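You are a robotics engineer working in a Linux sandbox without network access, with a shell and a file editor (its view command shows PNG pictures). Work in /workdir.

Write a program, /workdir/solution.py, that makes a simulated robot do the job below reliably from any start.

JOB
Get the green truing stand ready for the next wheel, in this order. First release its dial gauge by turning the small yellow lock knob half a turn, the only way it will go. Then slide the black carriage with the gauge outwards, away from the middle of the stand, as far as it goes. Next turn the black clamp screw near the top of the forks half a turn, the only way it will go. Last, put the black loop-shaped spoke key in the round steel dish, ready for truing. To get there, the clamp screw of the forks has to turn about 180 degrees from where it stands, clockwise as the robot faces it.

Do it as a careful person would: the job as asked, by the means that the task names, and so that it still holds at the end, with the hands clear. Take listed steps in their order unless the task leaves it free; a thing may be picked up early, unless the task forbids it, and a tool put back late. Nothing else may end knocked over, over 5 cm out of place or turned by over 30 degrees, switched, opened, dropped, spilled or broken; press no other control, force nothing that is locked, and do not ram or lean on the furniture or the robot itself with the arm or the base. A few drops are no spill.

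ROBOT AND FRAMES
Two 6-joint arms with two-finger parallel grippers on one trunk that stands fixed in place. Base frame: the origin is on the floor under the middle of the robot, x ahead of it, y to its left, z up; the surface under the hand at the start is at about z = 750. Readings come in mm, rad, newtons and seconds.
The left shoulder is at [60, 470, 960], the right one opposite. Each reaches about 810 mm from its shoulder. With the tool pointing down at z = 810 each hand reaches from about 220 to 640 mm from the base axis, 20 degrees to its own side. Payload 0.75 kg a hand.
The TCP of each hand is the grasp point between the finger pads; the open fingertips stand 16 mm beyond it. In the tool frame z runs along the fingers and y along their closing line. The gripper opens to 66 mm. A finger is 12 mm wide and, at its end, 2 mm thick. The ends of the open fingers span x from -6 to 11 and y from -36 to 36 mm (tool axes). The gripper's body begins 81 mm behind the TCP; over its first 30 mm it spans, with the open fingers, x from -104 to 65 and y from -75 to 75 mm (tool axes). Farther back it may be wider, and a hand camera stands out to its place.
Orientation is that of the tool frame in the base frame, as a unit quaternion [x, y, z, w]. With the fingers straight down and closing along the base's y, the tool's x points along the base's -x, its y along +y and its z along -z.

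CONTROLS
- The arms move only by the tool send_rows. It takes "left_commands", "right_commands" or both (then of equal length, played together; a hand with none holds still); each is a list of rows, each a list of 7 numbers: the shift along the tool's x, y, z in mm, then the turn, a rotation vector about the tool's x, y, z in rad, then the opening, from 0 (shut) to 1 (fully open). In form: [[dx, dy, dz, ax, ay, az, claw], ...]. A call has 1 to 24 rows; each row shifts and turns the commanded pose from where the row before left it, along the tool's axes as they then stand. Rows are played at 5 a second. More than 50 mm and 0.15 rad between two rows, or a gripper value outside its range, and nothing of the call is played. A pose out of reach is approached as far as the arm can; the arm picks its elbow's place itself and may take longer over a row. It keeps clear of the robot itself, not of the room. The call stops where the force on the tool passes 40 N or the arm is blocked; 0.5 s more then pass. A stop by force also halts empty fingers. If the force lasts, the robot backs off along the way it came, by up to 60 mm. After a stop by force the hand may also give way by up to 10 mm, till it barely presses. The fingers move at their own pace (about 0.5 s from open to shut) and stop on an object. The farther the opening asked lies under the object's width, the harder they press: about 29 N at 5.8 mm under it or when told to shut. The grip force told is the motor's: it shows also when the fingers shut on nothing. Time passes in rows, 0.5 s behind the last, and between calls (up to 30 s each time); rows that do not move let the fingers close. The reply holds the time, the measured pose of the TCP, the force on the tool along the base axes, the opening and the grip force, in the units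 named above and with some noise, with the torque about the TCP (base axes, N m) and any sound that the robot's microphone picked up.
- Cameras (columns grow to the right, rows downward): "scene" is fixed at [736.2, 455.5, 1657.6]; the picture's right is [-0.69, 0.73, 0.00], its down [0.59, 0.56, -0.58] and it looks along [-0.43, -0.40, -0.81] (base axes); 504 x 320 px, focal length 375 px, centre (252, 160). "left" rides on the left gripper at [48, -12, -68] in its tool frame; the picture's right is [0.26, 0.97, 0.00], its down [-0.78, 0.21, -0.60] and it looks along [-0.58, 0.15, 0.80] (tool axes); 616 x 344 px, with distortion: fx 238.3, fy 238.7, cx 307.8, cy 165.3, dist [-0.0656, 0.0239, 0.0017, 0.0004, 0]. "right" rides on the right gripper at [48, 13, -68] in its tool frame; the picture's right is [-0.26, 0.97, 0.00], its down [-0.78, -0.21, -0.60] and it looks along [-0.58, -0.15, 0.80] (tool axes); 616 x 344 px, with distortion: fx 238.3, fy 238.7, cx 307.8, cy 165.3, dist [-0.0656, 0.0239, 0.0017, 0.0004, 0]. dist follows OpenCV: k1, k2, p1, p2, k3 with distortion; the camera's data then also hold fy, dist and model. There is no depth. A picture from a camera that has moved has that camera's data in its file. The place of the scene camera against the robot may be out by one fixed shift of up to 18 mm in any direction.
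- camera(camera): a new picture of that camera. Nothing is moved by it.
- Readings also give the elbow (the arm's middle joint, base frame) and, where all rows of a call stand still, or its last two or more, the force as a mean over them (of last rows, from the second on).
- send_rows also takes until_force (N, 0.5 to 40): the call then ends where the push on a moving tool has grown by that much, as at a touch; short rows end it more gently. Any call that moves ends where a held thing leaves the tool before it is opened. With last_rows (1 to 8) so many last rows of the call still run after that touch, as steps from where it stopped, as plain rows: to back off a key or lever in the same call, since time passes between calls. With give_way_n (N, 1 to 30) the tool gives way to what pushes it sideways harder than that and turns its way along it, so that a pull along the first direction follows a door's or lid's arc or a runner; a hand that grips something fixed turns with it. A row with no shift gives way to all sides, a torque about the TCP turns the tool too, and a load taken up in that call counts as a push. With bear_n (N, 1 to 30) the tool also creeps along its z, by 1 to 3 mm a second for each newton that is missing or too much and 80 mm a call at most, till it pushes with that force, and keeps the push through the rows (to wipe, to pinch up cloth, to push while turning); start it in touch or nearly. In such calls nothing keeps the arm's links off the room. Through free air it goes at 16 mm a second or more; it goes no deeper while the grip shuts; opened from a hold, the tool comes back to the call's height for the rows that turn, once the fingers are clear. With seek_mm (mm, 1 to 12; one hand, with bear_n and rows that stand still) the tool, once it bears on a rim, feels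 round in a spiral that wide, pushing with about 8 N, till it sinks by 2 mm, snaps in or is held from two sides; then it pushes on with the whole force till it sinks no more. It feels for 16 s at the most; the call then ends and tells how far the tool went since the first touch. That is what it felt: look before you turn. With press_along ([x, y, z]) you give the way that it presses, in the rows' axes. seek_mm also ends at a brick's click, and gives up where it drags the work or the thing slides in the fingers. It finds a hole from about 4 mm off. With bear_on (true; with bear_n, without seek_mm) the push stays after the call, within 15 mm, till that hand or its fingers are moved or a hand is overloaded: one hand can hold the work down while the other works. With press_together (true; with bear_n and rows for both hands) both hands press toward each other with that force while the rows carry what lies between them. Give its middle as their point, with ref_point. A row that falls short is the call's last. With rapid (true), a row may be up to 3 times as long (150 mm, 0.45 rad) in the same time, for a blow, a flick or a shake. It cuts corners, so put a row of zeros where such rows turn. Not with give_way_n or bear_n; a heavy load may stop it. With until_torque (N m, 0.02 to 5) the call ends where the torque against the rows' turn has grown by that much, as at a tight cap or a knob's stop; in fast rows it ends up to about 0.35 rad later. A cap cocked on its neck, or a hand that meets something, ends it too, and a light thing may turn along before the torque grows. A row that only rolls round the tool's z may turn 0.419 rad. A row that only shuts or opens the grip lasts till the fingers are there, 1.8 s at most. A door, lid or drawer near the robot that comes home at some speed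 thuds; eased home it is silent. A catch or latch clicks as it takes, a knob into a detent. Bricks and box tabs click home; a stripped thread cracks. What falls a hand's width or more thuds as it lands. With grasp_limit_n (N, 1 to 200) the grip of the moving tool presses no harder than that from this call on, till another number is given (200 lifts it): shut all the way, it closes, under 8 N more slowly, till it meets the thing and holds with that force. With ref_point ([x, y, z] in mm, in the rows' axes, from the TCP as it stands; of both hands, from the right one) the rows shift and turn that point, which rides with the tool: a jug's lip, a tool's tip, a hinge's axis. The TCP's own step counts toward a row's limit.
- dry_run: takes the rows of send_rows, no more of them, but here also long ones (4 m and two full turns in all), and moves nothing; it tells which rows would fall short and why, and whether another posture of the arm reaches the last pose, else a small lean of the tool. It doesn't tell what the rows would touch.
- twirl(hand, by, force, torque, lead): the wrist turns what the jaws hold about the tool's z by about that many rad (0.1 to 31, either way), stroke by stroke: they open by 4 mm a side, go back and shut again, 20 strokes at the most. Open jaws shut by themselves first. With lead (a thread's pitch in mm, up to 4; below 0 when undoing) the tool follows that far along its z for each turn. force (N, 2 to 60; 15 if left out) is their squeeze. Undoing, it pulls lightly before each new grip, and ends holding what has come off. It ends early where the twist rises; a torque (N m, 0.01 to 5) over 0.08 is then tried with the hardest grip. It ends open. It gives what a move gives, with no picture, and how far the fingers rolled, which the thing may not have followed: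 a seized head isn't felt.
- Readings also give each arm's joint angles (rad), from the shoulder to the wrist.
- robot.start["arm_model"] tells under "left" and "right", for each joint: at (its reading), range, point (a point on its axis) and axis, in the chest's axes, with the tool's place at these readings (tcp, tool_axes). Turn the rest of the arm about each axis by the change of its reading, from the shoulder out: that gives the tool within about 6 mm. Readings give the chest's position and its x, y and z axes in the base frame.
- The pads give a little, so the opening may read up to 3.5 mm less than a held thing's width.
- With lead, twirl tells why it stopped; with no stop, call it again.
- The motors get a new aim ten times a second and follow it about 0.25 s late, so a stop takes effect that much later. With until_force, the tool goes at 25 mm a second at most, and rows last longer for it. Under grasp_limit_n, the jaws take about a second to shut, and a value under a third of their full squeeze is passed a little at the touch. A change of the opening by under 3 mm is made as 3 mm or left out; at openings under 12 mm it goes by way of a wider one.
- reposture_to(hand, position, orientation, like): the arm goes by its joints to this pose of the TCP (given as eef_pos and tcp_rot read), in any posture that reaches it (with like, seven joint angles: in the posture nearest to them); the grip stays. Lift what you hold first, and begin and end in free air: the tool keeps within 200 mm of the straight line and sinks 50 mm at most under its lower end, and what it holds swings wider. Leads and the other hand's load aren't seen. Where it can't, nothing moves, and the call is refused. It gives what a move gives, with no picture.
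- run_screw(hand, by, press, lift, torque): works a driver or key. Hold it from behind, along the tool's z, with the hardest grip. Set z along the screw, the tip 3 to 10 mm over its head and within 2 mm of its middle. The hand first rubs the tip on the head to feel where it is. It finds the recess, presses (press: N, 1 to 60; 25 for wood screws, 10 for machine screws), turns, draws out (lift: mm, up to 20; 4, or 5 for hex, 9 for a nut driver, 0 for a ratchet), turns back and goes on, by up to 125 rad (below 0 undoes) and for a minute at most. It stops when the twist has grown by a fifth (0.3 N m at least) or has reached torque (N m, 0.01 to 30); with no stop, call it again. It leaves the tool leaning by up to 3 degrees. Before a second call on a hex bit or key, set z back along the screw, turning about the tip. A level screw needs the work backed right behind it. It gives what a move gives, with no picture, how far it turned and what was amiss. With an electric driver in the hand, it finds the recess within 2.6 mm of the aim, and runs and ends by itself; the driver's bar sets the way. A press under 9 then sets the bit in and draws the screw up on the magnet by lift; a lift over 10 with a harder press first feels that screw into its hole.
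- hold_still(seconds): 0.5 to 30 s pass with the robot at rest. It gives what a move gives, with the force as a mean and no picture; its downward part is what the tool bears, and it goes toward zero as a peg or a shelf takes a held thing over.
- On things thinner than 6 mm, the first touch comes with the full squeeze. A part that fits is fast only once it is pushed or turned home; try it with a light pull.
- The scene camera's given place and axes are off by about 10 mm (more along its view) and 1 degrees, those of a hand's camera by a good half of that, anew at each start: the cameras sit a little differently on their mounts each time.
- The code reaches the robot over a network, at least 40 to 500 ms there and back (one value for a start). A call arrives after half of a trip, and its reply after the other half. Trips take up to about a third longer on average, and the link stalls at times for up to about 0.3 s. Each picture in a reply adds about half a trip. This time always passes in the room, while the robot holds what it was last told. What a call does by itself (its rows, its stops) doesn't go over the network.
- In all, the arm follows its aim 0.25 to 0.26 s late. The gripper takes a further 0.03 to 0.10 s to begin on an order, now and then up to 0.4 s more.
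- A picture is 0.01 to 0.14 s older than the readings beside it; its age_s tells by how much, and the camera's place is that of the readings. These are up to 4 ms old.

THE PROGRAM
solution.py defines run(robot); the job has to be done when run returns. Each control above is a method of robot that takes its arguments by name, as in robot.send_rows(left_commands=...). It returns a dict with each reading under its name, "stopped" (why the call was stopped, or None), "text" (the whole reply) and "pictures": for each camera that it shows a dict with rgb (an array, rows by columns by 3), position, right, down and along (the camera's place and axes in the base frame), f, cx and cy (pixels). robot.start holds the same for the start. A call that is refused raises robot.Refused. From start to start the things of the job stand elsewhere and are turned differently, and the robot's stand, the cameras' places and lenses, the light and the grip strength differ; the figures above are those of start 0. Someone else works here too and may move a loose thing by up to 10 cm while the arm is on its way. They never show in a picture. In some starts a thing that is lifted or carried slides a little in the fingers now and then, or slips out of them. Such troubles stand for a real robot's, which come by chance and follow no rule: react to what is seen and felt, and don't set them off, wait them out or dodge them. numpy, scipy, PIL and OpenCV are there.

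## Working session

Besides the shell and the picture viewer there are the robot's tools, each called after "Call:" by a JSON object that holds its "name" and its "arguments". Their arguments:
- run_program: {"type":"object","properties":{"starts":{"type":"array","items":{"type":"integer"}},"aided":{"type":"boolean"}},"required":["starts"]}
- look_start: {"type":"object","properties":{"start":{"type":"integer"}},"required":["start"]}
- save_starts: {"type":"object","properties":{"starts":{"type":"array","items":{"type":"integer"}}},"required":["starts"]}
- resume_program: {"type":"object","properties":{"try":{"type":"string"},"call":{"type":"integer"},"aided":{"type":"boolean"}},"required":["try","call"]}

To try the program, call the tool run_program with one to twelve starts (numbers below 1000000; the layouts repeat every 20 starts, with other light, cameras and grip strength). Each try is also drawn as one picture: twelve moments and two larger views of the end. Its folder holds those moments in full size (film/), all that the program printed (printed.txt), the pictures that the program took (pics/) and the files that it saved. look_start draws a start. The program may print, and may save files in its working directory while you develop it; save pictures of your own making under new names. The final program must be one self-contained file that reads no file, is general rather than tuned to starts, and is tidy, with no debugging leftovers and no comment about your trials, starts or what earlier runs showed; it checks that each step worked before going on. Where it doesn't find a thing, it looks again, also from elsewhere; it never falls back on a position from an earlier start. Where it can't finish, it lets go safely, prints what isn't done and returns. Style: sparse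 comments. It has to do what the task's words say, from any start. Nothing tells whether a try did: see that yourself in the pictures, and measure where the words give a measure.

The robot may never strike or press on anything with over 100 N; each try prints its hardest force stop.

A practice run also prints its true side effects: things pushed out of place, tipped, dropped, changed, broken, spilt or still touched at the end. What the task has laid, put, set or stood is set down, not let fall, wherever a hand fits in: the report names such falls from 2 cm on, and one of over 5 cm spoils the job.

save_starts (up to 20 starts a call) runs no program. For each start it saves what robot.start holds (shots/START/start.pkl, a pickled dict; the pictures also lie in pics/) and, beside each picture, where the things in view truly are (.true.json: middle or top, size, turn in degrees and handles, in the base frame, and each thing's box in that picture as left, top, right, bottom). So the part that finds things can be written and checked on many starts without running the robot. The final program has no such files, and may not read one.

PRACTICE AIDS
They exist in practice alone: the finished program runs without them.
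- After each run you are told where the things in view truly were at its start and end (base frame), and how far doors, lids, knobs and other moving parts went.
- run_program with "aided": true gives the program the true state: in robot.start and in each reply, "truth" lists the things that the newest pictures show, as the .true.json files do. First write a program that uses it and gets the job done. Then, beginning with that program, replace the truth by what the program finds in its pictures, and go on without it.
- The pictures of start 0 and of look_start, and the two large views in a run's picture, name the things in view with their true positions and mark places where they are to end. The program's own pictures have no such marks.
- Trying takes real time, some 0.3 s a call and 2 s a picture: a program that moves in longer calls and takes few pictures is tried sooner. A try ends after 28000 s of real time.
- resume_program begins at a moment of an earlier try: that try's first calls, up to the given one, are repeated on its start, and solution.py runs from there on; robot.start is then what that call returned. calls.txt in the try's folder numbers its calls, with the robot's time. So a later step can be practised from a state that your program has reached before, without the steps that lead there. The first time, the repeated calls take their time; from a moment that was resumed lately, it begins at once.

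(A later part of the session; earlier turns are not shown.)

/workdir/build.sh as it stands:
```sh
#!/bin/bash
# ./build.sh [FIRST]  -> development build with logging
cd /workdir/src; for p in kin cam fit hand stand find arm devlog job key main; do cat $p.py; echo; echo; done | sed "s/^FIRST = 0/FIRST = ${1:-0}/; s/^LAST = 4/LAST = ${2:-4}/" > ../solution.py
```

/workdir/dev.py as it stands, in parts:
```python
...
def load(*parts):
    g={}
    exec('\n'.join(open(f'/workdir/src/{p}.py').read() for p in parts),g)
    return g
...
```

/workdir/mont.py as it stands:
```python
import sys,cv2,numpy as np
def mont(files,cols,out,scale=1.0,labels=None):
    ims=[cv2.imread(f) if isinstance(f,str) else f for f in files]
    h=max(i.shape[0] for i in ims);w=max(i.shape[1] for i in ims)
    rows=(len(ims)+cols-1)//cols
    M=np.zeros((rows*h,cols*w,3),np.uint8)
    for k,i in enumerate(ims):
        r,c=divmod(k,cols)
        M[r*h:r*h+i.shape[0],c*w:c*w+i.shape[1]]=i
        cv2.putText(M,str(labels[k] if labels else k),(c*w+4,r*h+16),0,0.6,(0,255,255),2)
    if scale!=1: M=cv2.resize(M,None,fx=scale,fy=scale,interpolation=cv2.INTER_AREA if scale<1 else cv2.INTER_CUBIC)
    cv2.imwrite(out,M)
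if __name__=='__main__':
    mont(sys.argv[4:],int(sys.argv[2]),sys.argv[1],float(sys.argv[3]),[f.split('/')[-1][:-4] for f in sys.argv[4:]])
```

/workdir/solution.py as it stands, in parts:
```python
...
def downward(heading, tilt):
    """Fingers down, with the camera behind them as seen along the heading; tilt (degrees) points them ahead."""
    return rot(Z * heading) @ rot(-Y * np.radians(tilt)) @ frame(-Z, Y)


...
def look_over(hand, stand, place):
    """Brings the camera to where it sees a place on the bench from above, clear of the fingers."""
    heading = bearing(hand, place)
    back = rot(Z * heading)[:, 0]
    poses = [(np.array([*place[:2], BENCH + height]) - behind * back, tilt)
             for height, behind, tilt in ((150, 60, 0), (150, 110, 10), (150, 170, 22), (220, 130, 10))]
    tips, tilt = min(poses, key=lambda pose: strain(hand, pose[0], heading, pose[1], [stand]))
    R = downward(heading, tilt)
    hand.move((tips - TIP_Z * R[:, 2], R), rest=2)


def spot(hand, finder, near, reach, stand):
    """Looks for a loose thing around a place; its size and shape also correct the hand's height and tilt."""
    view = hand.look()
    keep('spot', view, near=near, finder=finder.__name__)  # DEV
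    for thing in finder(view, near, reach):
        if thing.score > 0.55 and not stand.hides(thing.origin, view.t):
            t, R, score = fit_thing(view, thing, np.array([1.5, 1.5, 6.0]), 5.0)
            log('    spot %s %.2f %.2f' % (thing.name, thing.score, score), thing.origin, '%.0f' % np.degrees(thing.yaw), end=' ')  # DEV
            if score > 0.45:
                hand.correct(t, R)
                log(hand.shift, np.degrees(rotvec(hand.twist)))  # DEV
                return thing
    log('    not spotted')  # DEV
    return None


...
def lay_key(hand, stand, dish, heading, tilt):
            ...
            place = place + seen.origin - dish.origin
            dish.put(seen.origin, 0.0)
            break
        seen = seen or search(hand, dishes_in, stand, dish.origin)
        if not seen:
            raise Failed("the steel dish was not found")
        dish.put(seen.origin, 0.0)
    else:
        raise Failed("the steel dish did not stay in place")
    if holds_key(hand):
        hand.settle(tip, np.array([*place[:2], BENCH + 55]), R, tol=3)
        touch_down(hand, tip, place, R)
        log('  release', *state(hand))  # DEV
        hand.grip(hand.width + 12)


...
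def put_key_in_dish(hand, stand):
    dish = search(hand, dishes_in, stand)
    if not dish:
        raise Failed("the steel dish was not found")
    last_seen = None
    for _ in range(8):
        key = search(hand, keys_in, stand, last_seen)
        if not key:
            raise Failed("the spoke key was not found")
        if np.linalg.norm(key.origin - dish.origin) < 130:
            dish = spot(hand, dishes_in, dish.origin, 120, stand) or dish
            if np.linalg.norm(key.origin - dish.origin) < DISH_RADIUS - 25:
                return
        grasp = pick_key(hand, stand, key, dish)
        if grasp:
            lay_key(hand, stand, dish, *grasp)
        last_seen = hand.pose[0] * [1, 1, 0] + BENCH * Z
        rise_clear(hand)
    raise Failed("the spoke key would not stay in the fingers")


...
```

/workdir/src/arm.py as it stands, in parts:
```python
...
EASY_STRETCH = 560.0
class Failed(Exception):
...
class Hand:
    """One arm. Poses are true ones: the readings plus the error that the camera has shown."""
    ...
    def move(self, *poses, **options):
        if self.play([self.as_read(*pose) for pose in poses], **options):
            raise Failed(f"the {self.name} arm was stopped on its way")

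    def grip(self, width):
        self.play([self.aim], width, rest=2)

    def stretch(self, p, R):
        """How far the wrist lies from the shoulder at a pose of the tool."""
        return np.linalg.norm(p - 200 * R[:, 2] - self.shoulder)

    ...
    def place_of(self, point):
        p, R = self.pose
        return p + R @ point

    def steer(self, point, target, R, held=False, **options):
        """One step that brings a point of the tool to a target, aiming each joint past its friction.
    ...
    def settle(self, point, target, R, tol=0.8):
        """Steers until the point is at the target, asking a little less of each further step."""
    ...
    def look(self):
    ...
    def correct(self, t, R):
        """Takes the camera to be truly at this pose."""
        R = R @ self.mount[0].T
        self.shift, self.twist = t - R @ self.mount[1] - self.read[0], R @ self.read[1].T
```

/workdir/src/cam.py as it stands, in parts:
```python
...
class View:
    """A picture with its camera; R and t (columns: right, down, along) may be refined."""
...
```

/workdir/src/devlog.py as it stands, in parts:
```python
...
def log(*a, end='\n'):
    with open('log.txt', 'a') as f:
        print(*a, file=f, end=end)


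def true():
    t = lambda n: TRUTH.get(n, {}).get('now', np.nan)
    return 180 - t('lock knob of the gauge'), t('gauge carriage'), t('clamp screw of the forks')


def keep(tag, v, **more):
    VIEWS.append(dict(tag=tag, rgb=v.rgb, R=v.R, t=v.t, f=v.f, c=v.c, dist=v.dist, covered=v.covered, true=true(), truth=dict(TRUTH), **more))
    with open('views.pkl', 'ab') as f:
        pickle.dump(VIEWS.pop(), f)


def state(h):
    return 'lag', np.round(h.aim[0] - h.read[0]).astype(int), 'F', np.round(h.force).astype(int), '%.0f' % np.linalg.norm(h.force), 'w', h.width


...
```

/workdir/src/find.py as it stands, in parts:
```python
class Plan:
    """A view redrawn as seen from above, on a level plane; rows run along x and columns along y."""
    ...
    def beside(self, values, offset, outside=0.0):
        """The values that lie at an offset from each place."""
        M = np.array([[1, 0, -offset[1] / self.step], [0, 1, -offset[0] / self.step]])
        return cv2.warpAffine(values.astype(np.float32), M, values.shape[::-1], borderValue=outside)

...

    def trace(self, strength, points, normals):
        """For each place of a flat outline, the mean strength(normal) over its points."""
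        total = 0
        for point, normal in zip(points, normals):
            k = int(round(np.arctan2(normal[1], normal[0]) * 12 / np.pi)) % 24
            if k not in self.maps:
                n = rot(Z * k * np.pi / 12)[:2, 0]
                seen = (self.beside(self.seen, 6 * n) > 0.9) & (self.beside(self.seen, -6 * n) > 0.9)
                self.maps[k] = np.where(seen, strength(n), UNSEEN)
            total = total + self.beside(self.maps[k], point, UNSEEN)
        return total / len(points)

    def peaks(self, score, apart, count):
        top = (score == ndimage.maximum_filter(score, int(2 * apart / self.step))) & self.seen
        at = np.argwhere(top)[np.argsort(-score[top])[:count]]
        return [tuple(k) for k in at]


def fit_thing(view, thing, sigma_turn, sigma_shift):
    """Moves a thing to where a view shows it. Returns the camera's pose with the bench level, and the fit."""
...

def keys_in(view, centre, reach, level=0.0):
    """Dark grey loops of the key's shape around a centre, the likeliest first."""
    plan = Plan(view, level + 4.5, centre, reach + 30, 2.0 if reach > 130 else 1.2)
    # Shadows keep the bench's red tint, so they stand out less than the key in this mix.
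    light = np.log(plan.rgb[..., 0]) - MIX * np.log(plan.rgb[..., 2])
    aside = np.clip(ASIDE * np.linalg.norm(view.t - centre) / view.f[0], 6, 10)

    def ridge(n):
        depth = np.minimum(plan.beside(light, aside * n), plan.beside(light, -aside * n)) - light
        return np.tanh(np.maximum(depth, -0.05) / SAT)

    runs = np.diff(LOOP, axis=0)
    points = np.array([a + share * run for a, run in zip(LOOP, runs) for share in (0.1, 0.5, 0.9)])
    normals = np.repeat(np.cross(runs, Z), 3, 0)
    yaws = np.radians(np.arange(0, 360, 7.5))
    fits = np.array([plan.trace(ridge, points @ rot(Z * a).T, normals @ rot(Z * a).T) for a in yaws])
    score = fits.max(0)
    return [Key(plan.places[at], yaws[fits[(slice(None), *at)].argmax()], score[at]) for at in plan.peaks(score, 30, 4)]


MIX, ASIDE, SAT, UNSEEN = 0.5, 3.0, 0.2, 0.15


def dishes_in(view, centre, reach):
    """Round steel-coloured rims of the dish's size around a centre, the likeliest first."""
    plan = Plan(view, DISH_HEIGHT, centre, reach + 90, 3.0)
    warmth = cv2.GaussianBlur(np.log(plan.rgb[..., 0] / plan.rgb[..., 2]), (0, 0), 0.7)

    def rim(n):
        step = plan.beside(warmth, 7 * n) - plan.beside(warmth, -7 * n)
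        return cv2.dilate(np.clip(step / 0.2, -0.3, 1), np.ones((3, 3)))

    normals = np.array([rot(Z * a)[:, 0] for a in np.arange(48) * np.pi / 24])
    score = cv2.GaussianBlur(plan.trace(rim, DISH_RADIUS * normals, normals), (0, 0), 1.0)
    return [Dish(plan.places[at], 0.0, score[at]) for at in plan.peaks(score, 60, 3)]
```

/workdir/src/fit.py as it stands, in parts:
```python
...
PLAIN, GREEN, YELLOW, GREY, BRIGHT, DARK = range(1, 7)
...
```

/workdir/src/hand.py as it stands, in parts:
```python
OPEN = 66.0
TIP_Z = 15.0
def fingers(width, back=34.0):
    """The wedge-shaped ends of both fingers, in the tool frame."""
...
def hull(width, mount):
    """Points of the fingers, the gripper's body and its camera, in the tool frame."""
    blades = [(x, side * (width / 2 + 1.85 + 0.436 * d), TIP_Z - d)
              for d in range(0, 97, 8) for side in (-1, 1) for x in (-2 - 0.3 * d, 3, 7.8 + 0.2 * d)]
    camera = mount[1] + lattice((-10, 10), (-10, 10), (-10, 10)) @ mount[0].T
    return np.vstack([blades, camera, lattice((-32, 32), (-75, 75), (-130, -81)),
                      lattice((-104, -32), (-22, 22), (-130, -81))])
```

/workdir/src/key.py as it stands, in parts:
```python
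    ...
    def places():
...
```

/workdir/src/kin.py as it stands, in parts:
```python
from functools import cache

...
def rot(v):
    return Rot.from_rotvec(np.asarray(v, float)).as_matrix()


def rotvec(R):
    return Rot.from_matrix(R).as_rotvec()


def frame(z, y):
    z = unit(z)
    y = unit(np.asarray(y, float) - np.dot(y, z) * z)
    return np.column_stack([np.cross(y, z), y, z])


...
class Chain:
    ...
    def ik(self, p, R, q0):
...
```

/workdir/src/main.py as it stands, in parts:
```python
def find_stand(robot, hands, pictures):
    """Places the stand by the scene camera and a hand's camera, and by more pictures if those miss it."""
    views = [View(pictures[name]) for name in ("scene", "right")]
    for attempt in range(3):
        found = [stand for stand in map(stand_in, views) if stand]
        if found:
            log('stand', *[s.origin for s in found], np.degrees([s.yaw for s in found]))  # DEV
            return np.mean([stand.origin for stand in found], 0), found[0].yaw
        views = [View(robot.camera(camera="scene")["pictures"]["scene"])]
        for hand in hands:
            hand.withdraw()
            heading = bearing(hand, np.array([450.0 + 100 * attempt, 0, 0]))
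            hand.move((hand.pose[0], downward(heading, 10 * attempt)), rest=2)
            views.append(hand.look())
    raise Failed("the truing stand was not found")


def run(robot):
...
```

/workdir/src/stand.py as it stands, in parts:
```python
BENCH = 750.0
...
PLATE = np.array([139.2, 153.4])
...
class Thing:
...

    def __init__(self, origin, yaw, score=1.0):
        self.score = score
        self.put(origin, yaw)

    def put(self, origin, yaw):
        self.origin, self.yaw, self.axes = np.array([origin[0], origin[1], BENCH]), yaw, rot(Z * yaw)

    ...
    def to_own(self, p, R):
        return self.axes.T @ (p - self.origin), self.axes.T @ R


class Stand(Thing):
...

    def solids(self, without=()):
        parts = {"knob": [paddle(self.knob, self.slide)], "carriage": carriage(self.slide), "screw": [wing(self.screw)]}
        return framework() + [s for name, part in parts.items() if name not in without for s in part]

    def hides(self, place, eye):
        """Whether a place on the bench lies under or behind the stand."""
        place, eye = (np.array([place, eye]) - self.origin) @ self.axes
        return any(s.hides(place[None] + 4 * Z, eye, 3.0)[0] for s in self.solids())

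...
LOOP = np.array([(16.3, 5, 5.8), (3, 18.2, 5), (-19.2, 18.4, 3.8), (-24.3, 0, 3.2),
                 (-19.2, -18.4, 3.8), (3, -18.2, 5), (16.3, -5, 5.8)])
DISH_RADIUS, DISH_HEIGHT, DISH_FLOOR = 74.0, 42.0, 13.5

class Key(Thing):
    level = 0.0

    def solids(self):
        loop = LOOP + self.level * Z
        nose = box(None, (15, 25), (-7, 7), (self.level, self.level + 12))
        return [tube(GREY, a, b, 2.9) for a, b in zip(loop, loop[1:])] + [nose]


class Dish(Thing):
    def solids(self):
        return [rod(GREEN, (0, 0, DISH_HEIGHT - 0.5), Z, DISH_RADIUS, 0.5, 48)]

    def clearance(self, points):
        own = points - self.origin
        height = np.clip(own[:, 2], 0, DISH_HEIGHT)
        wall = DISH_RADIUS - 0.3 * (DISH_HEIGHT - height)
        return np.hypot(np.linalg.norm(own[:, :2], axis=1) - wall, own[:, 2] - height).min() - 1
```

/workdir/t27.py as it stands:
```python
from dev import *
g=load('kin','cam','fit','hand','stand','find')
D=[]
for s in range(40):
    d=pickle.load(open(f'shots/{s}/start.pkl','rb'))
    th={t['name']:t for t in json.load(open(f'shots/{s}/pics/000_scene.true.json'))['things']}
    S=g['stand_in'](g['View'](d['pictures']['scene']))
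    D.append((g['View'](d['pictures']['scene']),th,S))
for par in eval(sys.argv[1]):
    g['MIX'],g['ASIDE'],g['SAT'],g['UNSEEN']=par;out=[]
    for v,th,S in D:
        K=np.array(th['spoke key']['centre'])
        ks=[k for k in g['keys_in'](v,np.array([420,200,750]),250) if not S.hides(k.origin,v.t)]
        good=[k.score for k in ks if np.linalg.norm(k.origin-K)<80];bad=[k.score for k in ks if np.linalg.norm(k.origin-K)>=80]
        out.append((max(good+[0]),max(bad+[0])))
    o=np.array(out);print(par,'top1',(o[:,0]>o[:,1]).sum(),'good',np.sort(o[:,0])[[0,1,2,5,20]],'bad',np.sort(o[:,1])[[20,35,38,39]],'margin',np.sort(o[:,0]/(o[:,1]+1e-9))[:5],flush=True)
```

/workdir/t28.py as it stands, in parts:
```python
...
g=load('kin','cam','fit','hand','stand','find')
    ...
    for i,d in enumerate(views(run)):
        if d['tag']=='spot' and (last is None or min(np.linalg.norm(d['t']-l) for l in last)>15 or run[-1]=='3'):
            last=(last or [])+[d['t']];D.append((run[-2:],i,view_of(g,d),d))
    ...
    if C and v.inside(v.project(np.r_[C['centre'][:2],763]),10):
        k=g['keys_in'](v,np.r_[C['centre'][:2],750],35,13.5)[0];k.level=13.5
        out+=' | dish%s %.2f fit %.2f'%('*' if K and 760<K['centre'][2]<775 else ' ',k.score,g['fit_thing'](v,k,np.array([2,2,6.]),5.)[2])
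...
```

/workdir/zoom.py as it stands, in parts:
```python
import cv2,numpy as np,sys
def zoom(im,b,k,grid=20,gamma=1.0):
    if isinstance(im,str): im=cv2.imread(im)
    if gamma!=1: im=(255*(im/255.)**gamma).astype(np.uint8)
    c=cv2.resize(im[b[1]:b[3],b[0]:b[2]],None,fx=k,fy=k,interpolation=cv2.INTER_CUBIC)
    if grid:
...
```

```bash
cd /workdir && python - <<'E'
p='src/find.py';s=open(p).read()
a=s.index("def keys_in");b=s.index("def dishes_in")
s=s[:a]+'''def keys_in(view, centre, reach, level=0.0):
    """Dark grey loops of the key's shape around a centre, the likeliest first."""
    plan = Plan(view, level + 4.5, centre, reach + 30, 2.0 if reach > 130 else 1.2)
    red, _, blue = np.moveaxis(np.log(plan.rgb), -1, 0)
    aside = np.clip(3 * np.linalg.norm(view.t - centre) / view.f[0], 6, 10)

    def furrow(values, reach, n):
        depth = np.minimum(plan.beside(values, reach * n), plan.beside(values, -reach * n)) - values
        return np.tanh(np.maximum(depth, -0.05) / 0.15)

    # Shadows keep the bench's red tint; the loop and the bright nose have none.
    loop, nose = partial(furrow, red - 0.45 * blue, aside), partial(furrow, red - blue, 12)
    runs = np.diff(LOOP, axis=0)
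    marks = [(loop, a + share * run, np.cross(run, Z)) for a, run in zip(LOOP, runs) for share in (0.1, 0.5, 0.9)]
    marks += [(nose, np.array([x, y, 0]), Y) for x in (21, 25) for y in (-3, 3)]
    yaws = np.radians(np.arange(0, 360, 7.5))
    fits = np.array([plan.trace(marks, yaw) for yaw in yaws])
    score = fits.max(0)
    peaks = plan.peaks(score, 30, 4)
    return [Key(plan.places[at], yaws[fits[(slice(None), *at)].argmax()], score[at], level) for at in peaks]


'''+s[b:]
a=s.index("    def trace(");b=s.index("    def peaks")
s=s[:a]+'''    def trace(self, marks, yaw=0.0):
        """For each place of a flat shape, the mean of strength(normal) at its marks (strength, point, normal)."""
        total = 0
        for strength, point, normal in marks:
            k = int(round((yaw + np.arctan2(normal[1], normal[0])) * 12 / np.pi)) % 24
            if (strength, k) not in self.maps:
                n = rot(Z * k * np.pi / 12)[:2, 0]
                seen = (self.beside(self.seen, 6 * n) > 0.9) & (self.beside(self.seen, -6 * n) > 0.9)
                self.maps[strength, k] = np.where(seen, strength(n), 0.2)
            total = total + self.beside(self.maps[strength, k], rot(Z * yaw) @ point, 0.2)
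        return total / len(marks)

'''+s[b:]
s=s.replace('''    normals = np.array([rot(Z * a)[:, 0] for a in np.arange(48) * np.pi / 24])
    score = cv2.GaussianBlur(plan.trace(rim, DISH_RADIUS * normals, normals), (0, 0), 1.0)
''','''    normals = [rot(Z * a)[:, 0] for a in np.arange(48) * np.pi / 24]
    score = cv2.GaussianBlur(plan.trace([(rim, DISH_RADIUS * n, n) for n in normals]), (0, 0), 1.0)
''')
open(p,'w').write(s)
p='src/kin.py';s=open(p).read();s=s.replace("import cache","import cache, partial");open(p,'w').write(s)
p='src/stand.py';s=open(p).read()
s=s.replace('''    def __init__(self, origin, yaw, score=1.0):
        self.score = score
''','''    def __init__(self, origin, yaw, score=1.0, level=0.0):
        self.score, self.level = score, level
''').replace('''    level = 0.0

    def solids''','''    def solids''')
open(p,'w').write(s)
p='t28.py';s=open(p).read()
s=s.replace("k=g['keys_in'](v,np.r_[C['centre'][:2],750],35,13.5)[0];k.level=13.5","k=(g['keys_in'](v,np.r_[C['centre'][:2],750],35,13.5)+[g['Key'](C['centre'],0,0)])[0]").replace(" or run[-1]=='3'"," or (run[-1]=='3' and i<23)")
open(p,'w').write(s)
E
(python t28.py "(.3,3,.2,.15)" > /tmp/a.txt & python t27.py "[(.5,3,.14,.15)]" > /tmp/b.txt; wait; cat /tmp/a.txt /tmp/b.txt)
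```

```text
23  12 h236 | dish  0.25 fit 0.02
23  14 h232 key 0.84/0.30 d  6 yaw  -9> -7 fit 0.61 dz  0.2 false 0.08 | dish  0.43 fit 0.08
23  15 h144 key 0.82/0.29 d  2 yaw  -9> -8 fit 0.67 dz  2.4 false 0.07 | dish  0.00 fit 0.00
23  16 h106 key 0.81/0.33 d  2 yaw  -9> -8 fit 0.69 dz  0.9 false 0.03 | dish  0.20 fit 0.04
23  17 h156 | dish  0.38 fit 0.10
23  18 h224 | dish* 0.69 fit 0.38
23  20 h231 | dish* 0.70 fit 0.39
23  21 h226 | dish* 0.64 fit 0.24
23  22 h232 | dish* 0.66 fit 0.30
23  24 h230 | dish* 0.31 fit 0.13
23  25 h238 | dish* 0.70 fit 0.44
23  27 h224 | dish* 0.74 fit 0.24
23  28 h232 | dish* 0.00 fit 0.00
23  33 h228 | dish* 0.22 fit 0.05
27  12 h244 | dish  0.23 fit 0.09
27  14 h242 key 0.95/0.34 d 10 yaw   5>  4 fit 0.57 dz -0.8 false 0.08
27  15 h239 key 0.51/0.27 d 22 yaw 118>118 fit 0.34 dz -2.4 false 0.04 | dish  0.18 fit 0.06
27  16 h240 key 0.22/0.21 d 99 yaw -122>-122 fit 0.00 dz  0.0 false 0.07 | dish  0.23 fit 0.03
27  17 h244 key 0.85/0.27 d 12 yaw  12> 11 fit 0.49 dz -1.0 false 0.09 | dish  0.25 fit 0.04
27  18 h245 key 0.83/0.23 d 10 yaw   5>  5 fit 0.50 dz -1.3 false 0.09 | dish  0.25 fit 0.06
27  19 h244 | dish  0.30 fit 0.07
27  20 h233 | dish  0.24 fit 0.03
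27  21 h237 | dish  0.23 fit 0.07
27  26 h235 key 0.87/0.29 d  9 yaw  12> 10 fit 0.59 dz -0.4 false 0.09
39  19 h224 | dish  0.27 fit 0.03
39  21 h219 key 0.94/0.37 d  5 yaw  -2> -2 fit 0.54 dz  0.1 false 0.06 | dish  0.26 fit 0.05
39  22 h120 key 0.84/0.36 d  0 yaw  -2> -4 fit 0.53 dz -1.2 false 0.06 | dish  0.36 fit 0.06
39  23 h222 key 0.89/0.32 d  2 yaw  -2> -2 fit 0.55 dz  0.1 false 0.08 | dish  0.34 fit 0.09
39  27 h 82 key 0.76/0.37 d  1 yaw  -9> -6 fit 0.46 dz -4.1 false 0.15 | dish  0.34 fit 0.08
39  28 h222 key 0.91/0.34 d  3 yaw  -2> -2 fit 0.54 dz -0.2 false 0.09 | dish  0.33 fit 0.10
(0.5, 3, 0.14, 0.15) top1 39 good [0.25 0.36 0.36 0.56 0.74] bad [0.19 0.31 0.33 0.36] margin [0.92 1.14 1.69 2.29 2.43]
```

```bash
cd /workdir && cp src/key.py src/key_old.py && cat > src/key.py <<'E'
# Where the loop's wire can be pinched, and its direction there, in the key's frame.
PINCHES = [(np.array([-6, 18.3, 0]), 0.0), (np.array([-6, -18.3, 0]), 0.0), (np.array([-23.5, 0, 0]), np.pi / 2)]
KEY_OPENING = 24.0
PAD_END = np.array([2.9, 0.0, TIP_Z])
CARRY_HEIGHT = DISH_HEIGHT + 18


def bearing(hand, place):
    return np.arctan2(*(place - hand.shoulder)[1::-1])


def wrapped(angle):
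    return (angle + np.pi) % (2 * np.pi) - np.pi


class Downward:
    """The fingertips on a place from above. Seen along the heading, the camera rides behind them
    and the tilt (degrees) points them ahead."""

    def __init__(self, place, heading, tilt):
        self.place, self.heading, self.tilt = np.asarray(place, float), heading, tilt
        self.R = rot(Z * heading) @ rot(-Y * np.radians(tilt)) @ frame(-Z, Y)
        self.tip = PAD_END + 5 * np.sign(tilt) * X

    def pose(self, out=0.0):
        return self.place - self.R @ (self.tip + out * Z), self.R

    def awkwardness(self, hand, others):
        """Grows as the hand comes near other things, reaches far out or turns far round."""
        p, R = self.pose()
        points = p + hull(KEY_OPENING + 8, hand.mount) @ R.T
        clearance = min(thing.clearance(points) for thing in others)
        turn = abs(np.degrees(wrapped(self.heading - bearing(hand, self.place))))
        return (max(20 - clearance, 0) + 3 * max(8 - clearance, 0) + max(hand.stretch(p, R) - EASY_STRETCH + 10, 0)
                + 0.15 * abs(self.tilt) + 0.02 * turn + 2 * max(turn - 105, 0))


def pinching(key, point, heading, tilt):
    along = rot(Z * heading)[:, 0] * -5 * np.sign(tilt)
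    return Downward(key.origin + key.axes @ (point + along) + key.level * Z, key.yaw + heading, tilt)


def look_over(hand, stand, place):
    """Brings the camera to where it sees a place on the bench from above, clear of the fingers."""
    heading = bearing(hand, place)
    options = [Downward([*place[:2], BENCH + height] - behind * rot(Z * heading)[:, 0], heading, tilt)
               for height, behind, tilt in ((160, 60, 0), (160, 110, 10), (160, 170, 22), (220, 130, 10))]
    hand.move(min(options, key=lambda option: option.awkwardness(hand, [stand])).pose(), rest=2)


def spot(hand, stand, finder, near, reach):
    """Looks for a loose thing around a place; its size and shape also correct the hand's height and tilt."""
    view = hand.look()
    keep('spot', view, near=near, finder=str(finder))  # DEV
    for thing in finder(view, near, reach):
        if thing.score > 0.5 and not stand.hides(thing.origin, view.t):
            t, R, score = fit_thing(view, thing, np.array([1.5, 1.5, 6.0]), 5.0)
            log('    spot %s %.2f %.2f' % (type(thing).__name__, thing.score, score), thing.origin, '%.0f' % np.degrees(thing.yaw), end=' ')  # DEV
            if score > thing.least_fit:
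                if score > 0.42:
                    hand.correct(t, R)
                log(hand.shift, np.degrees(rotvec(hand.twist)))  # DEV
                return thing
    log('    not spotted')  # DEV
    return None


def search(hand, stand, finder, last_seen=None):
    """Looks for a loose thing where it was last seen, where the scene camera hints, then all over the bench."""
    def places():
        if last_seen is not None:
            yield last_seen
        scene = View(hand.robot.camera(camera="scene")["pictures"]["scene"])
        keep('scene', scene)  # DEV
        for thing in finder(scene, np.array([420, 200, BENCH]), 280):
            if (thing.score > 0.3 and not stand.hides(thing.origin, scene.t)
                    and 200 < np.linalg.norm((thing.origin - hand.shoulder)[:2]) < 720):
                yield thing.origin
        for x, y in ((330, 300), (290, 130), (450, 180), (570, 200), (540, 350), (420, 430), (250, 20)):
            yield np.array([x, y, BENCH])

    for place in places():
        log('  look at', place)  # DEV
        look_over(hand, stand, place)
        thing = spot(hand, stand, finder, place, 170)
        if thing and np.linalg.norm(thing.origin - place) > 50:
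            look_over(hand, stand, thing.origin)
            thing = spot(hand, stand, finder, thing.origin, 130)
        if thing:
            return thing
    raise Failed(f"the {'spoke key' if finder is keys_in else 'steel dish'} was not found")


def touch_down(hand, goal):
    """Lowers the fingertips in small steps until they sink no more. Tells whether that is near the goal."""
    hand.settle(goal.tip, goal.place + 8 * Z, goal.R, tol=1.5)
    heights = [hand.place_of(goal.tip)[2]]
    while len(heights) < 12 and (len(heights) < 3 or heights[-3] - heights[-1] > 1.2):
        stopped = hand.steer(goal.tip, np.array([*goal.place[:2], heights[-1] - 2.5]), goal.R)
        heights.append(hand.place_of(goal.tip)[2])
        log('  down', hand.place_of(goal.tip) - goal.place, *state(hand))  # DEV
        if stopped:
            break
    return heights[-1] < goal.place[2] + 7


def choose_drop(hand, stand, dish, grasp, heading):
    """How to set the key on the dish's floor, with the hand near its present heading."""
    ahead = bearing(hand, dish.origin)
    options = []
    for short in (0, 10, 20):
        for aim in ahead + np.radians(np.arange(-90, 91, 30)):
            key = Key(dish.origin - short * rot(Z * ahead)[:, 0], aim - grasp[1], level=DISH_FLOOR)
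            drop = pinching(key, *grasp)
            swing = abs(np.degrees(wrapped(aim - heading)))
            cost = drop.awkwardness(hand, [stand, dish]) + 0.2 * short + 0.02 * swing + max(swing - 100, 0)
            options.append((cost, drop))
    return min(options, key=lambda option: option[0])


def choose_grasp(hand, stand, key, dish):
    """The pinch (point, heading, tilt) that suits both taking the key and setting it down."""
    def pick_cost(grasp):
        return pinching(key, *grasp).awkwardness(hand, [stand, dish]) + 3 * (grasp[0][1] == 0)

    def whole_cost(grasp):
        return pick_cost(grasp) + choose_drop(hand, stand, dish, grasp, key.yaw + grasp[1])[0]

    grasps = [(point, heading + turn, tilt)
              for point, heading in PINCHES for turn in (0, np.pi) for tilt in (-10, 0, 10, 20, 30)]
    return min(sorted(grasps, key=pick_cost)[:16], key=whole_cost)


def holds_key(hand):
    return 1.5 < hand.width < 16


def pick_key(hand, stand, key, grasp):
    """Pinches the key and lifts it a little. Tells whether it is held."""
    goal = pinching(key, *grasp)
    log('pick', grasp, np.degrees(wrapped(goal.heading - bearing(hand, key.origin))))  # DEV
    hand.move(goal.pose(150), width=KEY_OPENING)
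    for out in (60, 24):
        hand.settle(goal.tip, goal.place - out * goal.R[:, 2], goal.R, tol=2)
        seen = spot(hand, stand, keys_in, key.origin, 40)
        if not seen or np.linalg.norm(seen.origin - key.origin) > 25 or abs(wrapped(seen.yaw - key.yaw)) > 0.35:
            return False
        key, goal = seen, pinching(seen, *grasp)
    if not touch_down(hand, goal):
        return False
    hand.shift[2] += goal.place[2] - hand.place_of(goal.tip)[2]
    hand.grip(0)
    log('  shut', *state(hand))  # DEV
    hand.steer(goal.tip, goal.place + 15 * Z, goal.R)
    log('  lifted', hand.place_of(goal.tip) - goal.place, *state(hand))  # DEV
    return holds_key(hand)


def heading_of(hand):
    side = hand.pose[1][:, 1]
    return np.arctan2(-side[0], side[1])


def carry(hand, goal):
    """Takes the key to just above a goal, low but clear of the dish's rim. Tells whether it is still held."""
    here, heading = hand.place_of(goal.tip), heading_of(hand)
    way, swing = (goal.place - here)[:2], wrapped(goal.heading - heading)
    legs = int(max(np.linalg.norm(way) / 60, abs(swing) / 0.5)) + 1
    for share in np.arange(here[2] > BENCH + CARRY_HEIGHT - 8, legs + 1) / legs:
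        if not holds_key(hand):
            break
        stop = Downward([*(here[:2] + share * way), BENCH + CARRY_HEIGHT], heading + share * swing, goal.tilt)
        if hand.steer(stop.tip, stop.place, stop.R):
            raise Failed("the arm was stopped while it carried the key")
        log('  carried', hand.place_of(goal.tip), *state(hand))  # DEV
    return holds_key(hand)


def lay_key(hand, stand, dish, grasp):
    """Carries the key round the stand, makes sure of the dish's place and sets the key on its floor."""
    own = stand.to_own(hand.place_of(PAD_END), stand.axes)[0]
    if own[1] < PLATE[1] + 70:
        aside = stand.origin + stand.axes @ [own[0], PLATE[1] + 70, 0]
        carry(hand, Downward(aside, heading_of(hand), grasp[2]))
    for _ in range(4):
        drop = choose_drop(hand, stand, dish, grasp, heading_of(hand))[1]
        if not carry(hand, drop):
            return
        seen = spot(hand, stand, dishes_in, dish.origin, 120) or search(hand, stand, dishes_in, dish.origin)
        moved = seen.origin - dish.origin
        dish.put(seen.origin, 0.0)
        drop.place += moved
        if np.linalg.norm((hand.place_of(drop.tip) - drop.place)[:2]) < 25:
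            if carry(hand, drop) and not touch_down(hand, drop):
                continue
            log('  release', *state(hand))  # DEV
            hand.grip(hand.width + 12)
            return
    raise Failed("the steel dish did not stay in place")


def rise_clear(hand):
    p, R = hand.pose
    if p[2] < BENCH + 160:
        hand.move(([*p[:2], BENCH + 175], R))
    hand.grip(OPEN)


def put_key_in_dish(hand, stand):
    dish_place = key_place = None
    for _ in range(8):
        dish = search(hand, stand, dishes_in, dish_place)
        if spot(hand, stand, partial(keys_in, level=DISH_FLOOR), dish.origin, 25):
            return
        key = search(hand, stand, keys_in, key_place)
        grasp = choose_grasp(hand, stand, key, dish)
        if pick_key(hand, stand, key, grasp):
            lay_key(hand, stand, dish, grasp)
        dish_place, key_place = dish.origin, np.array([*hand.pose[0][:2], BENCH])
        rise_clear(hand)
    raise Failed("the spoke key would not stay in the fingers")
E
python - <<'E'
p='src/stand.py';s=open(p).read()
s=s.replace("class Key(Thing):\n","class Key(Thing):\n    least_fit = 0.18\n\n").replace("class Dish(Thing):\n","class Dish(Thing):\n    least_fit = 0.45\n\n")
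open(p,'w').write(s)
p='src/main.py';s=open(p).read()
s=s.replace("hand.move((hand.pose[0], downward(heading, 10 * attempt)), rest=2)","hand.move(Downward(hand.pose[0], heading, 10 * attempt).pose(), rest=2)")
open(p,'w').write(s)
E
cat > t16.py <<'E'
from dev import *
import time
g=load('kin','cam','fit','hand','stand','find','arm','devlog','job','key','main'); globals().update({k:v for k,v in g.items() if k not in('log','keep')})
g['log']=lambda *a,**k:None
class Rb: pass
for s in range(20):
    d=pickle.load(open(f'shots/{s}/start.pkl','rb'));rb=Rb();rb.start=d;h=Hand(rb,'left')
    th={t['name']:t for t in json.load(open(f'shots/{s}/pics/000_scene.true.json'))['things']}
    S=Stand(th['truing stand']['centre'],0);S.slide=40;D=Dish(th['steel parts dish']['centre'],0);K=Key(th['spoke key']['centre'],np.radians(th['spoke key']['yaw']))
    t0=time.time();gr=choose_grasp(h,S,K,D);c,drop=choose_drop(h,S,D,gr,K.yaw+gr[1]);dt=time.time()-t0
    def info(o):
        p,R=o.pose();P=p+hull(24,h.mount)@R.T
        q,e=h.chain.ik(p,R,np.r_[h.home[:6],0])
        return 'turn %4.0f clS %3.0f clD %3.0f str %3.0f j6 %.2f j7 %5.2f e%.0f'%(np.degrees(wrapped(o.heading-bearing(h,o.place))),S.clearance(P),D.clearance(P),h.stretch(p,R),q[5],q[6],e)
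    print('%2d y%3d tilt %3d'%(s,gr[0][1],gr[2]),info(pinching(K,*gr)),'| off %2.0f'%np.linalg.norm((drop.place-D.origin)[:2]),info(drop),'%.1fs'%dt)
E
python t16.py
```

```text
 0 y 18 tilt   0 turn    3 clS  46 clD 106 str 404 j6 0.73 j7  0.05 e0 | off 19 turn   -2 clS 160 clD  23 str 483 j6 0.96 j7 -0.04 e0 1.0s
 1 y-18 tilt   0 turn  -40 clS  96 clD  53 str 398 j6 0.72 j7 -0.70 e0 | off 19 turn  -29 clS 156 clD  23 str 514 j6 1.04 j7 -0.50 e0 1.0s
 2 y 18 tilt   0 turn   76 clS  86 clD 143 str 296 j6 0.51 j7  1.32 e0 | off 19 turn   29 clS 130 clD  23 str 526 j6 1.08 j7  0.50 e0 1.0s
 3 y 18 tilt   0 turn   74 clS 126 clD  57 str 309 j6 0.54 j7  1.29 e0 | off 19 turn   28 clS  97 clD  23 str 471 j6 0.92 j7  0.49 e0 1.0s
 4 y-18 tilt   0 turn  -38 clS  34 clD  57 str 521 j6 1.04 j7 -0.66 e0 | off 19 turn  -29 clS 120 clD  23 str 503 j6 1.01 j7 -0.50 e0 1.1s
 5 y-18 tilt   0 turn  -77 clS  84 clD 159 str 404 j6 0.73 j7 -1.34 e0 | off 19 turn  -28 clS 161 clD  23 str 456 j6 0.89 j7 -0.49 e0 1.2s
 6 y-18 tilt   0 turn   -6 clS  84 clD  69 str 301 j6 0.52 j7 -0.10 e0 | off 19 turn    2 clS  81 clD  23 str 463 j6 0.90 j7  0.04 e0 1.2s
 7 y-18 tilt  20 turn   99 clS  17 clD 228 str 475 j6 1.02 j7  2.10 e0 | off 18 turn   28 clS 164 clD  20 str 451 j6 0.58 j7  0.82 e0 1.1s
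 8 y-18 tilt   0 turn  -15 clS  30 clD 130 str 392 j6 0.71 j7 -0.26 e0 | off 19 turn  -29 clS  76 clD  23 str 537 j6 1.12 j7 -0.50 e0 1.0s
 9 y 18 tilt   0 turn   92 clS  84 clD 134 str 373 j6 0.66 j7  1.60 e0 | off 19 turn   28 clS 196 clD  23 str 444 j6 0.85 j7  0.49 e0 1.0s
10 y-18 tilt   0 turn   42 clS 124 clD  76 str 329 j6 0.57 j7  0.72 e0 | off 19 turn   28 clS  97 clD  22 str 541 j6 1.13 j7  0.48 e0 1.0s
11 y 18 tilt  10 turn   12 clS  48 clD  87 str 454 j6 0.68 j7  0.27 e0 | off 18 turn  -28 clS  86 clD  23 str 554 j6 1.03 j7 -0.57 e0 1.0s
12 y 18 tilt  20 turn  -44 clS  97 clD  91 str 400 j6 0.54 j7 -1.34 e0 | off 18 turn  -28 clS 123 clD  20 str 539 j6 0.82 j7 -0.70 e0 1.0s
13 y 18 tilt  10 turn -103 clS  53 clD  43 str 550 j6 1.19 j7 -1.92 e0 | off 18 turn  -28 clS 124 clD  23 str 548 j6 1.01 j7 -0.57 e0 1.0s
14 y-18 tilt  10 turn  -30 clS 107 clD 144 str 328 j6 0.43 j7 -0.76 e0 | off 21 turn  -29 clS 161 clD  19 str 534 j6 0.96 j7 -0.59 e0 1.0s
15 y-18 tilt   0 turn  -58 clS  74 clD 255 str 379 j6 0.68 j7 -1.01 e0 | off 19 turn  -29 clS  97 clD  23 str 537 j6 1.12 j7 -0.50 e0 1.0s
16 y-18 tilt   0 turn  -46 clS  84 clD  69 str 291 j6 0.50 j7 -0.80 e0 | off 19 turn  -28 clS  60 clD  23 str 473 j6 0.93 j7 -0.49 e0 1.0s
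17 y-18 tilt  20 turn  -17 clS 157 clD 120 str 322 j6 0.23 j7 -0.88 e0 | off 21 turn    2 clS  78 clD  15 str 542 j6 0.77 j7  0.04 e0 1.0s
18 y-18 tilt  10 turn   85 clS  74 clD 199 str 437 j6 0.81 j7  1.71 e0 | off 18 turn   28 clS 156 clD  23 str 547 j6 1.01 j7  0.57 e0 1.0s
19 y-18 tilt  10 turn  -54 clS  76 clD  45 str 448 j6 0.75 j7 -1.15 e0 | off 21 turn  -29 clS  70 clD  19 str 556 j6 1.04 j7 -0.58 e0 1.0s
```

```bash
cd /workdir
./build.sh 3 4 && python -c "import solution"
```

```text
(no output)
```

Call:
{"name": "run_program", "arguments": {"starts": [7,17,19,15], "aided": true}}

```text
start 7: the program ran to its end; ended at 551 s after 335 calls; force stops 2, the hardest at 54 N; side effects: spoke key was dropped, not set down; spoke key was let fall 14 cm into its place; picture: runs/014_start7/film.png
truly, at the start (base frame, mm): lock knob of the gauge middle [431.0, 58.0, 781.0], turned to 180.0 degrees (shut 0.0, open 180.0); gauge carriage middle [431.0, 23.0, 837.0], slid to 0.0 (shut 0.0, open 40.0); clamp screw of the forks middle [395.0, -100.0, 940.0], turned to 0.0 degrees (shut 0.0, open 1080.0); spoke key middle [307.0, 60.0, 754.0], turned -140.0 degrees; steel parts dish middle [555.0, 324.0, 771.0], turned -165.0 degrees; moving fork middle [437.0, -100.0, 954.0], slid to 0.0 (shut 0.0, open 7.0); gauge needle middle [431.0, 32.0, 867.0], turned to -0.0 degrees (shut -5.0, open 600.0); truing stand middle [500.0, -65.0, 879.0], turned 180.0 degrees
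truly, at the end (base frame, mm): lock knob of the gauge middle [431.0, 58.0, 781.0], turned to 180.0 degrees (shut 0.0, open 180.0); gauge carriage middle [431.0, 23.0, 837.0], slid to 0.0 (shut 0.0, open 40.0); clamp screw of the forks middle [395.0, -100.0, 940.0], turned to 0.0 degrees (shut 0.0, open 1080.0); spoke key middle [272.0, 61.0, 754.0], turned -109.0 degrees; steel parts dish middle [555.0, 324.0, 771.0], turned -165.0 degrees; moving fork middle [437.0, -100.0, 954.0], slid to 0.0 (shut 0.0, open 7.0); truing stand middle [500.0, -65.0, 879.0], turned 180.0 degrees; spoke 2 anticlockwise of the valve hole middle [627.0, -517.0, 862.0], turned to -0.0 degrees (shut 0.0, open 25.0); spoke 4 anticlockwise of the valve hole middle [628.0, -533.0, 867.0], turned to -0.0 degrees (shut 0.0, open 25.0); spoke 28 anticlockwise of the valve hole middle [653.0, -461.0, 846.0], turned to -0.0 degrees (shut 0.0, open 25.0)
truly, parts that move: lock knob of the gauge turns from 0 (shut) to 180 (open) degrees: 180 at the start, 180 to 180 on the way, 180 at the end; gauge carriage slides from 0 (shut) to 40 (open) mm: 0 at the start, 0 to 0 on the way, 0 at the end; clamp screw of the forks turns from 0 (shut) to 1080 (open) degrees: 0 at the start, 0 to 0 on the way, 0 at the end; moving fork slides from 0 (shut) to 7 (open) mm: 0 at the start, 0 to 0 on the way, 0 at the end; gauge needle turns from -5 (shut) to 600 (open) degrees: -0 at the start, -0 to -0 on the way, -0 at the end; spoke 2 anticlockwise of the valve hole turns from 0 (shut) to 25 (open) degrees: -0 at the start, -0 to -0 on the way, -0 at the end; spoke 4 anticlockwise of the valve hole turns from 0 (shut) to 25 (open) degrees: -0 at the start, -0 to -0 on the way, -0 at the end; spoke 28 anticlockwise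 of the valve hole turns from 0 (shut) to 25 (open) degrees: -0 at the start, -0 to -0 on the way, -0 at the end
Stopped, as the steel dish was not found. Not done: put the spoke key in the dish.

start 17: the program ran to its end; ended at 67 s after 48 calls; force stops 0; side effects: none; picture: runs/014_start17/film.png
truly, at the start (base frame, mm): lock knob of the gauge middle [481.0, 58.0, 781.0], turned to 180.0 degrees (shut 0.0, open 180.0); gauge carriage middle [481.0, 23.0, 837.0], slid to 0.0 (shut 0.0, open 40.0); clamp screw of the forks middle [445.0, -100.0, 940.0], turned to 0.0 degrees (shut 0.0, open 1080.0); spoke key middle [430.0, 316.0, 754.0], turned -42.0 degrees; steel parts dish middle [626.0, 219.0, 771.0], turned -19.0 degrees; moving fork middle [487.0, -100.0, 954.0], slid to 0.0 (shut 0.0, open 7.0); gauge plunger middle [533.0, 21.0, 863.0], slid to -0.0 (shut 0.0, open 8.0); truing stand middle [550.0, -65.0, 879.0], turned 180.0 degrees
truly, at the end (base frame, mm): lock knob of the gauge middle [481.0, 58.0, 781.0], turned to 180.0 degrees (shut 0.0, open 180.0); gauge carriage middle [481.0, 23.0, 837.0], slid to 0.0 (shut 0.0, open 40.0); clamp screw of the forks middle [445.0, -100.0, 940.0], turned to 0.0 degrees (shut 0.0, open 1080.0); spoke key middle [623.0, 220.0, 768.0], turned -22.0 degrees; steel parts dish middle [626.0, 219.0, 771.0], turned -19.0 degrees; moving fork middle [487.0, -100.0, 954.0], slid to 0.0 (shut 0.0, open 7.0)
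truly, parts that move: lock knob of the gauge turns from 0 (shut) to 180 (open) degrees: 180 at the start, 180 to 180 on the way, 180 at the end; gauge carriage slides from 0 (shut) to 40 (open) mm: 0 at the start, 0 to 0 on the way, 0 at the end; clamp screw of the forks turns from 0 (shut) to 1080 (open) degrees: 0 at the start, 0 to 0 on the way, 0 at the end; moving fork slides from 0 (shut) to 7 (open) mm: 0 at the start, 0 to 0 on the way, 0 at the end; gauge plunger slides from 0 (shut) to 8 (open) mm: -0 at the start, -0 to -0 on the way, -0 at the end

start 19: the program ran to its end; ended at 296 s after 159 calls; force stops 0; side effects: spoke key is still touched; spoke key was dropped, not set down; spoke key was let fall 77 cm into its place; picture: runs/014_start19/film.png
truly, at the start (base frame, mm): lock knob of the gauge middle [481.0, 8.0, 781.0], turned to 180.0 degrees (shut 0.0, open 180.0); gauge carriage middle [481.0, -27.0, 837.0], slid to 0.0 (shut 0.0, open 40.0); clamp screw of the forks middle [445.0, -150.0, 940.0], turned to 0.0 degrees (shut 0.0, open 1080.0); spoke key middle [424.0, 148.0, 754.0], turned -96.0 degrees; steel parts dish middle [562.0, 141.0, 771.0], turned 7.0 degrees; moving fork middle [487.0, -150.0, 954.0], slid to 0.0 (shut 0.0, open 7.0); gauge plunger middle [533.0, -29.0, 863.0], slid to -0.0 (shut 0.0, open 8.0); truing stand middle [550.0, -115.0, 879.0], turned 180.0 degrees
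truly, at the end (base frame, mm): lock knob of the gauge middle [481.0, 8.0, 781.0], turned to 180.0 degrees (shut 0.0, open 180.0); gauge carriage middle [481.0, -27.0, 837.0], slid to 0.0 (shut 0.0, open 40.0); clamp screw of the forks middle [445.0, -150.0, 940.0], turned to 0.0 degrees (shut 0.0, open 1080.0); steel parts dish middle [562.0, 141.0, 771.0], turned 7.0 degrees; moving fork middle [487.0, -150.0, 954.0], slid to 0.0 (shut 0.0, open 7.0); truing stand middle [550.0, -115.0, 879.0], turned 180.0 degrees; gauge plunger middle [533.0, -29.0, 863.0], slid to -0.0 (shut 0.0, open 8.0)
truly, parts that move: lock knob of the gauge turns from 0 (shut) to 180 (open) degrees: 180 at the start, 180 to 180 on the way, 180 at the end; gauge carriage slides from 0 (shut) to 40 (open) mm: 0 at the start, 0 to 0 on the way, 0 at the end; clamp screw of the forks turns from 0 (shut) to 1080 (open) degrees: 0 at the start, 0 to 0 on the way, 0 at the end; moving fork slides from 0 (shut) to 7 (open) mm: 0 at the start, 0 to 0 on the way, 0 at the end; gauge plunger slides from 0 (shut) to 8 (open) mm: -0 at the start, -0 to -0 on the way, -0 at the end; gauge needle turns from -5 (shut) to 600 (open) degrees: -0 at the start, -0 to -0 on the way, -0 at the end
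Stopped, as the spoke key was not found. Not done: put the spoke key in the dish.

start 15: the program ran to its end; ended at 551 s after 280 calls; force stops 0; side effects: spoke key was dropped, not set down; spoke key was let fall 15 cm into its place; picture: runs/014_start15/film.png
truly, at the start (base frame, mm): lock knob of the gauge middle [431.0, 58.0, 781.0], turned to 180.0 degrees (shut 0.0, open 180.0); gauge carriage middle [431.0, 23.0, 837.0], slid to 0.0 (shut 0.0, open 40.0); clamp screw of the forks middle [395.0, -100.0, 940.0], turned to 0.0 degrees (shut 0.0, open 1080.0); spoke key middle [234.0, 114.0, 754.0], turned -123.0 degrees; steel parts dish middle [576.0, 283.0, 771.0], turned -69.0 degrees; moving fork middle [437.0, -100.0, 954.0], slid to 0.0 (shut 0.0, open 7.0); gauge plunger middle [483.0, 21.0, 863.0], slid to -0.0 (shut 0.0, open 8.0); truing stand middle [500.0, -65.0, 879.0], turned 180.0 degrees
truly, at the end (base frame, mm): lock knob of the gauge middle [431.0, 58.0, 781.0], turned to 180.0 degrees (shut 0.0, open 180.0); gauge carriage middle [431.0, 23.0, 837.0], slid to 0.0 (shut 0.0, open 40.0); clamp screw of the forks middle [395.0, -100.0, 940.0], turned to 0.0 degrees (shut 0.0, open 1080.0); spoke key middle [228.0, 83.0, 754.0], turned -72.0 degrees; steel parts dish middle [576.0, 283.0, 771.0], turned -69.0 degrees; moving fork middle [437.0, -100.0, 954.0], slid to 0.0 (shut 0.0, open 7.0); truing stand middle [500.0, -65.0, 879.0], turned 180.0 degrees; gauge plunger middle [483.0, 21.0, 863.0], slid to -0.0 (shut 0.0, open 8.0); spoke 2 anticlockwise of the valve hole middle [627.0, -517.0, 862.0], turned to -0.0 degrees (shut 0.0, open 25.0)
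truly, parts that move: lock knob of the gauge turns from 0 (shut) to 180 (open) degrees: 180 at the start, 180 to 180 on the way, 180 at the end; gauge carriage slides from 0 (shut) to 40 (open) mm: 0 at the start, 0 to 0 on the way, 0 at the end; clamp screw of the forks turns from 0 (shut) to 1080 (open) degrees: 0 at the start, 0 to 0 on the way, 0 at the end; moving fork slides from 0 (shut) to 7 (open) mm: 0 at the start, 0 to 0 on the way, 0 at the end; gauge plunger slides from 0 (shut) to 8 (open) mm: -0 at the start, -0 to -0 on the way, -0 at the end; gauge needle turns from -5 (shut) to 600 (open) degrees: -0 at the start, -0 to -0 on the way, -0 at the end; spoke 2 anticlockwise of the valve hole turns from 0 (shut) to 25 (open) degrees: -0 at the start, -0 to -0 on the way, -0 at the end
Stopped, as the steel dish was not found. Not done: put the spoke key in the dish.
```

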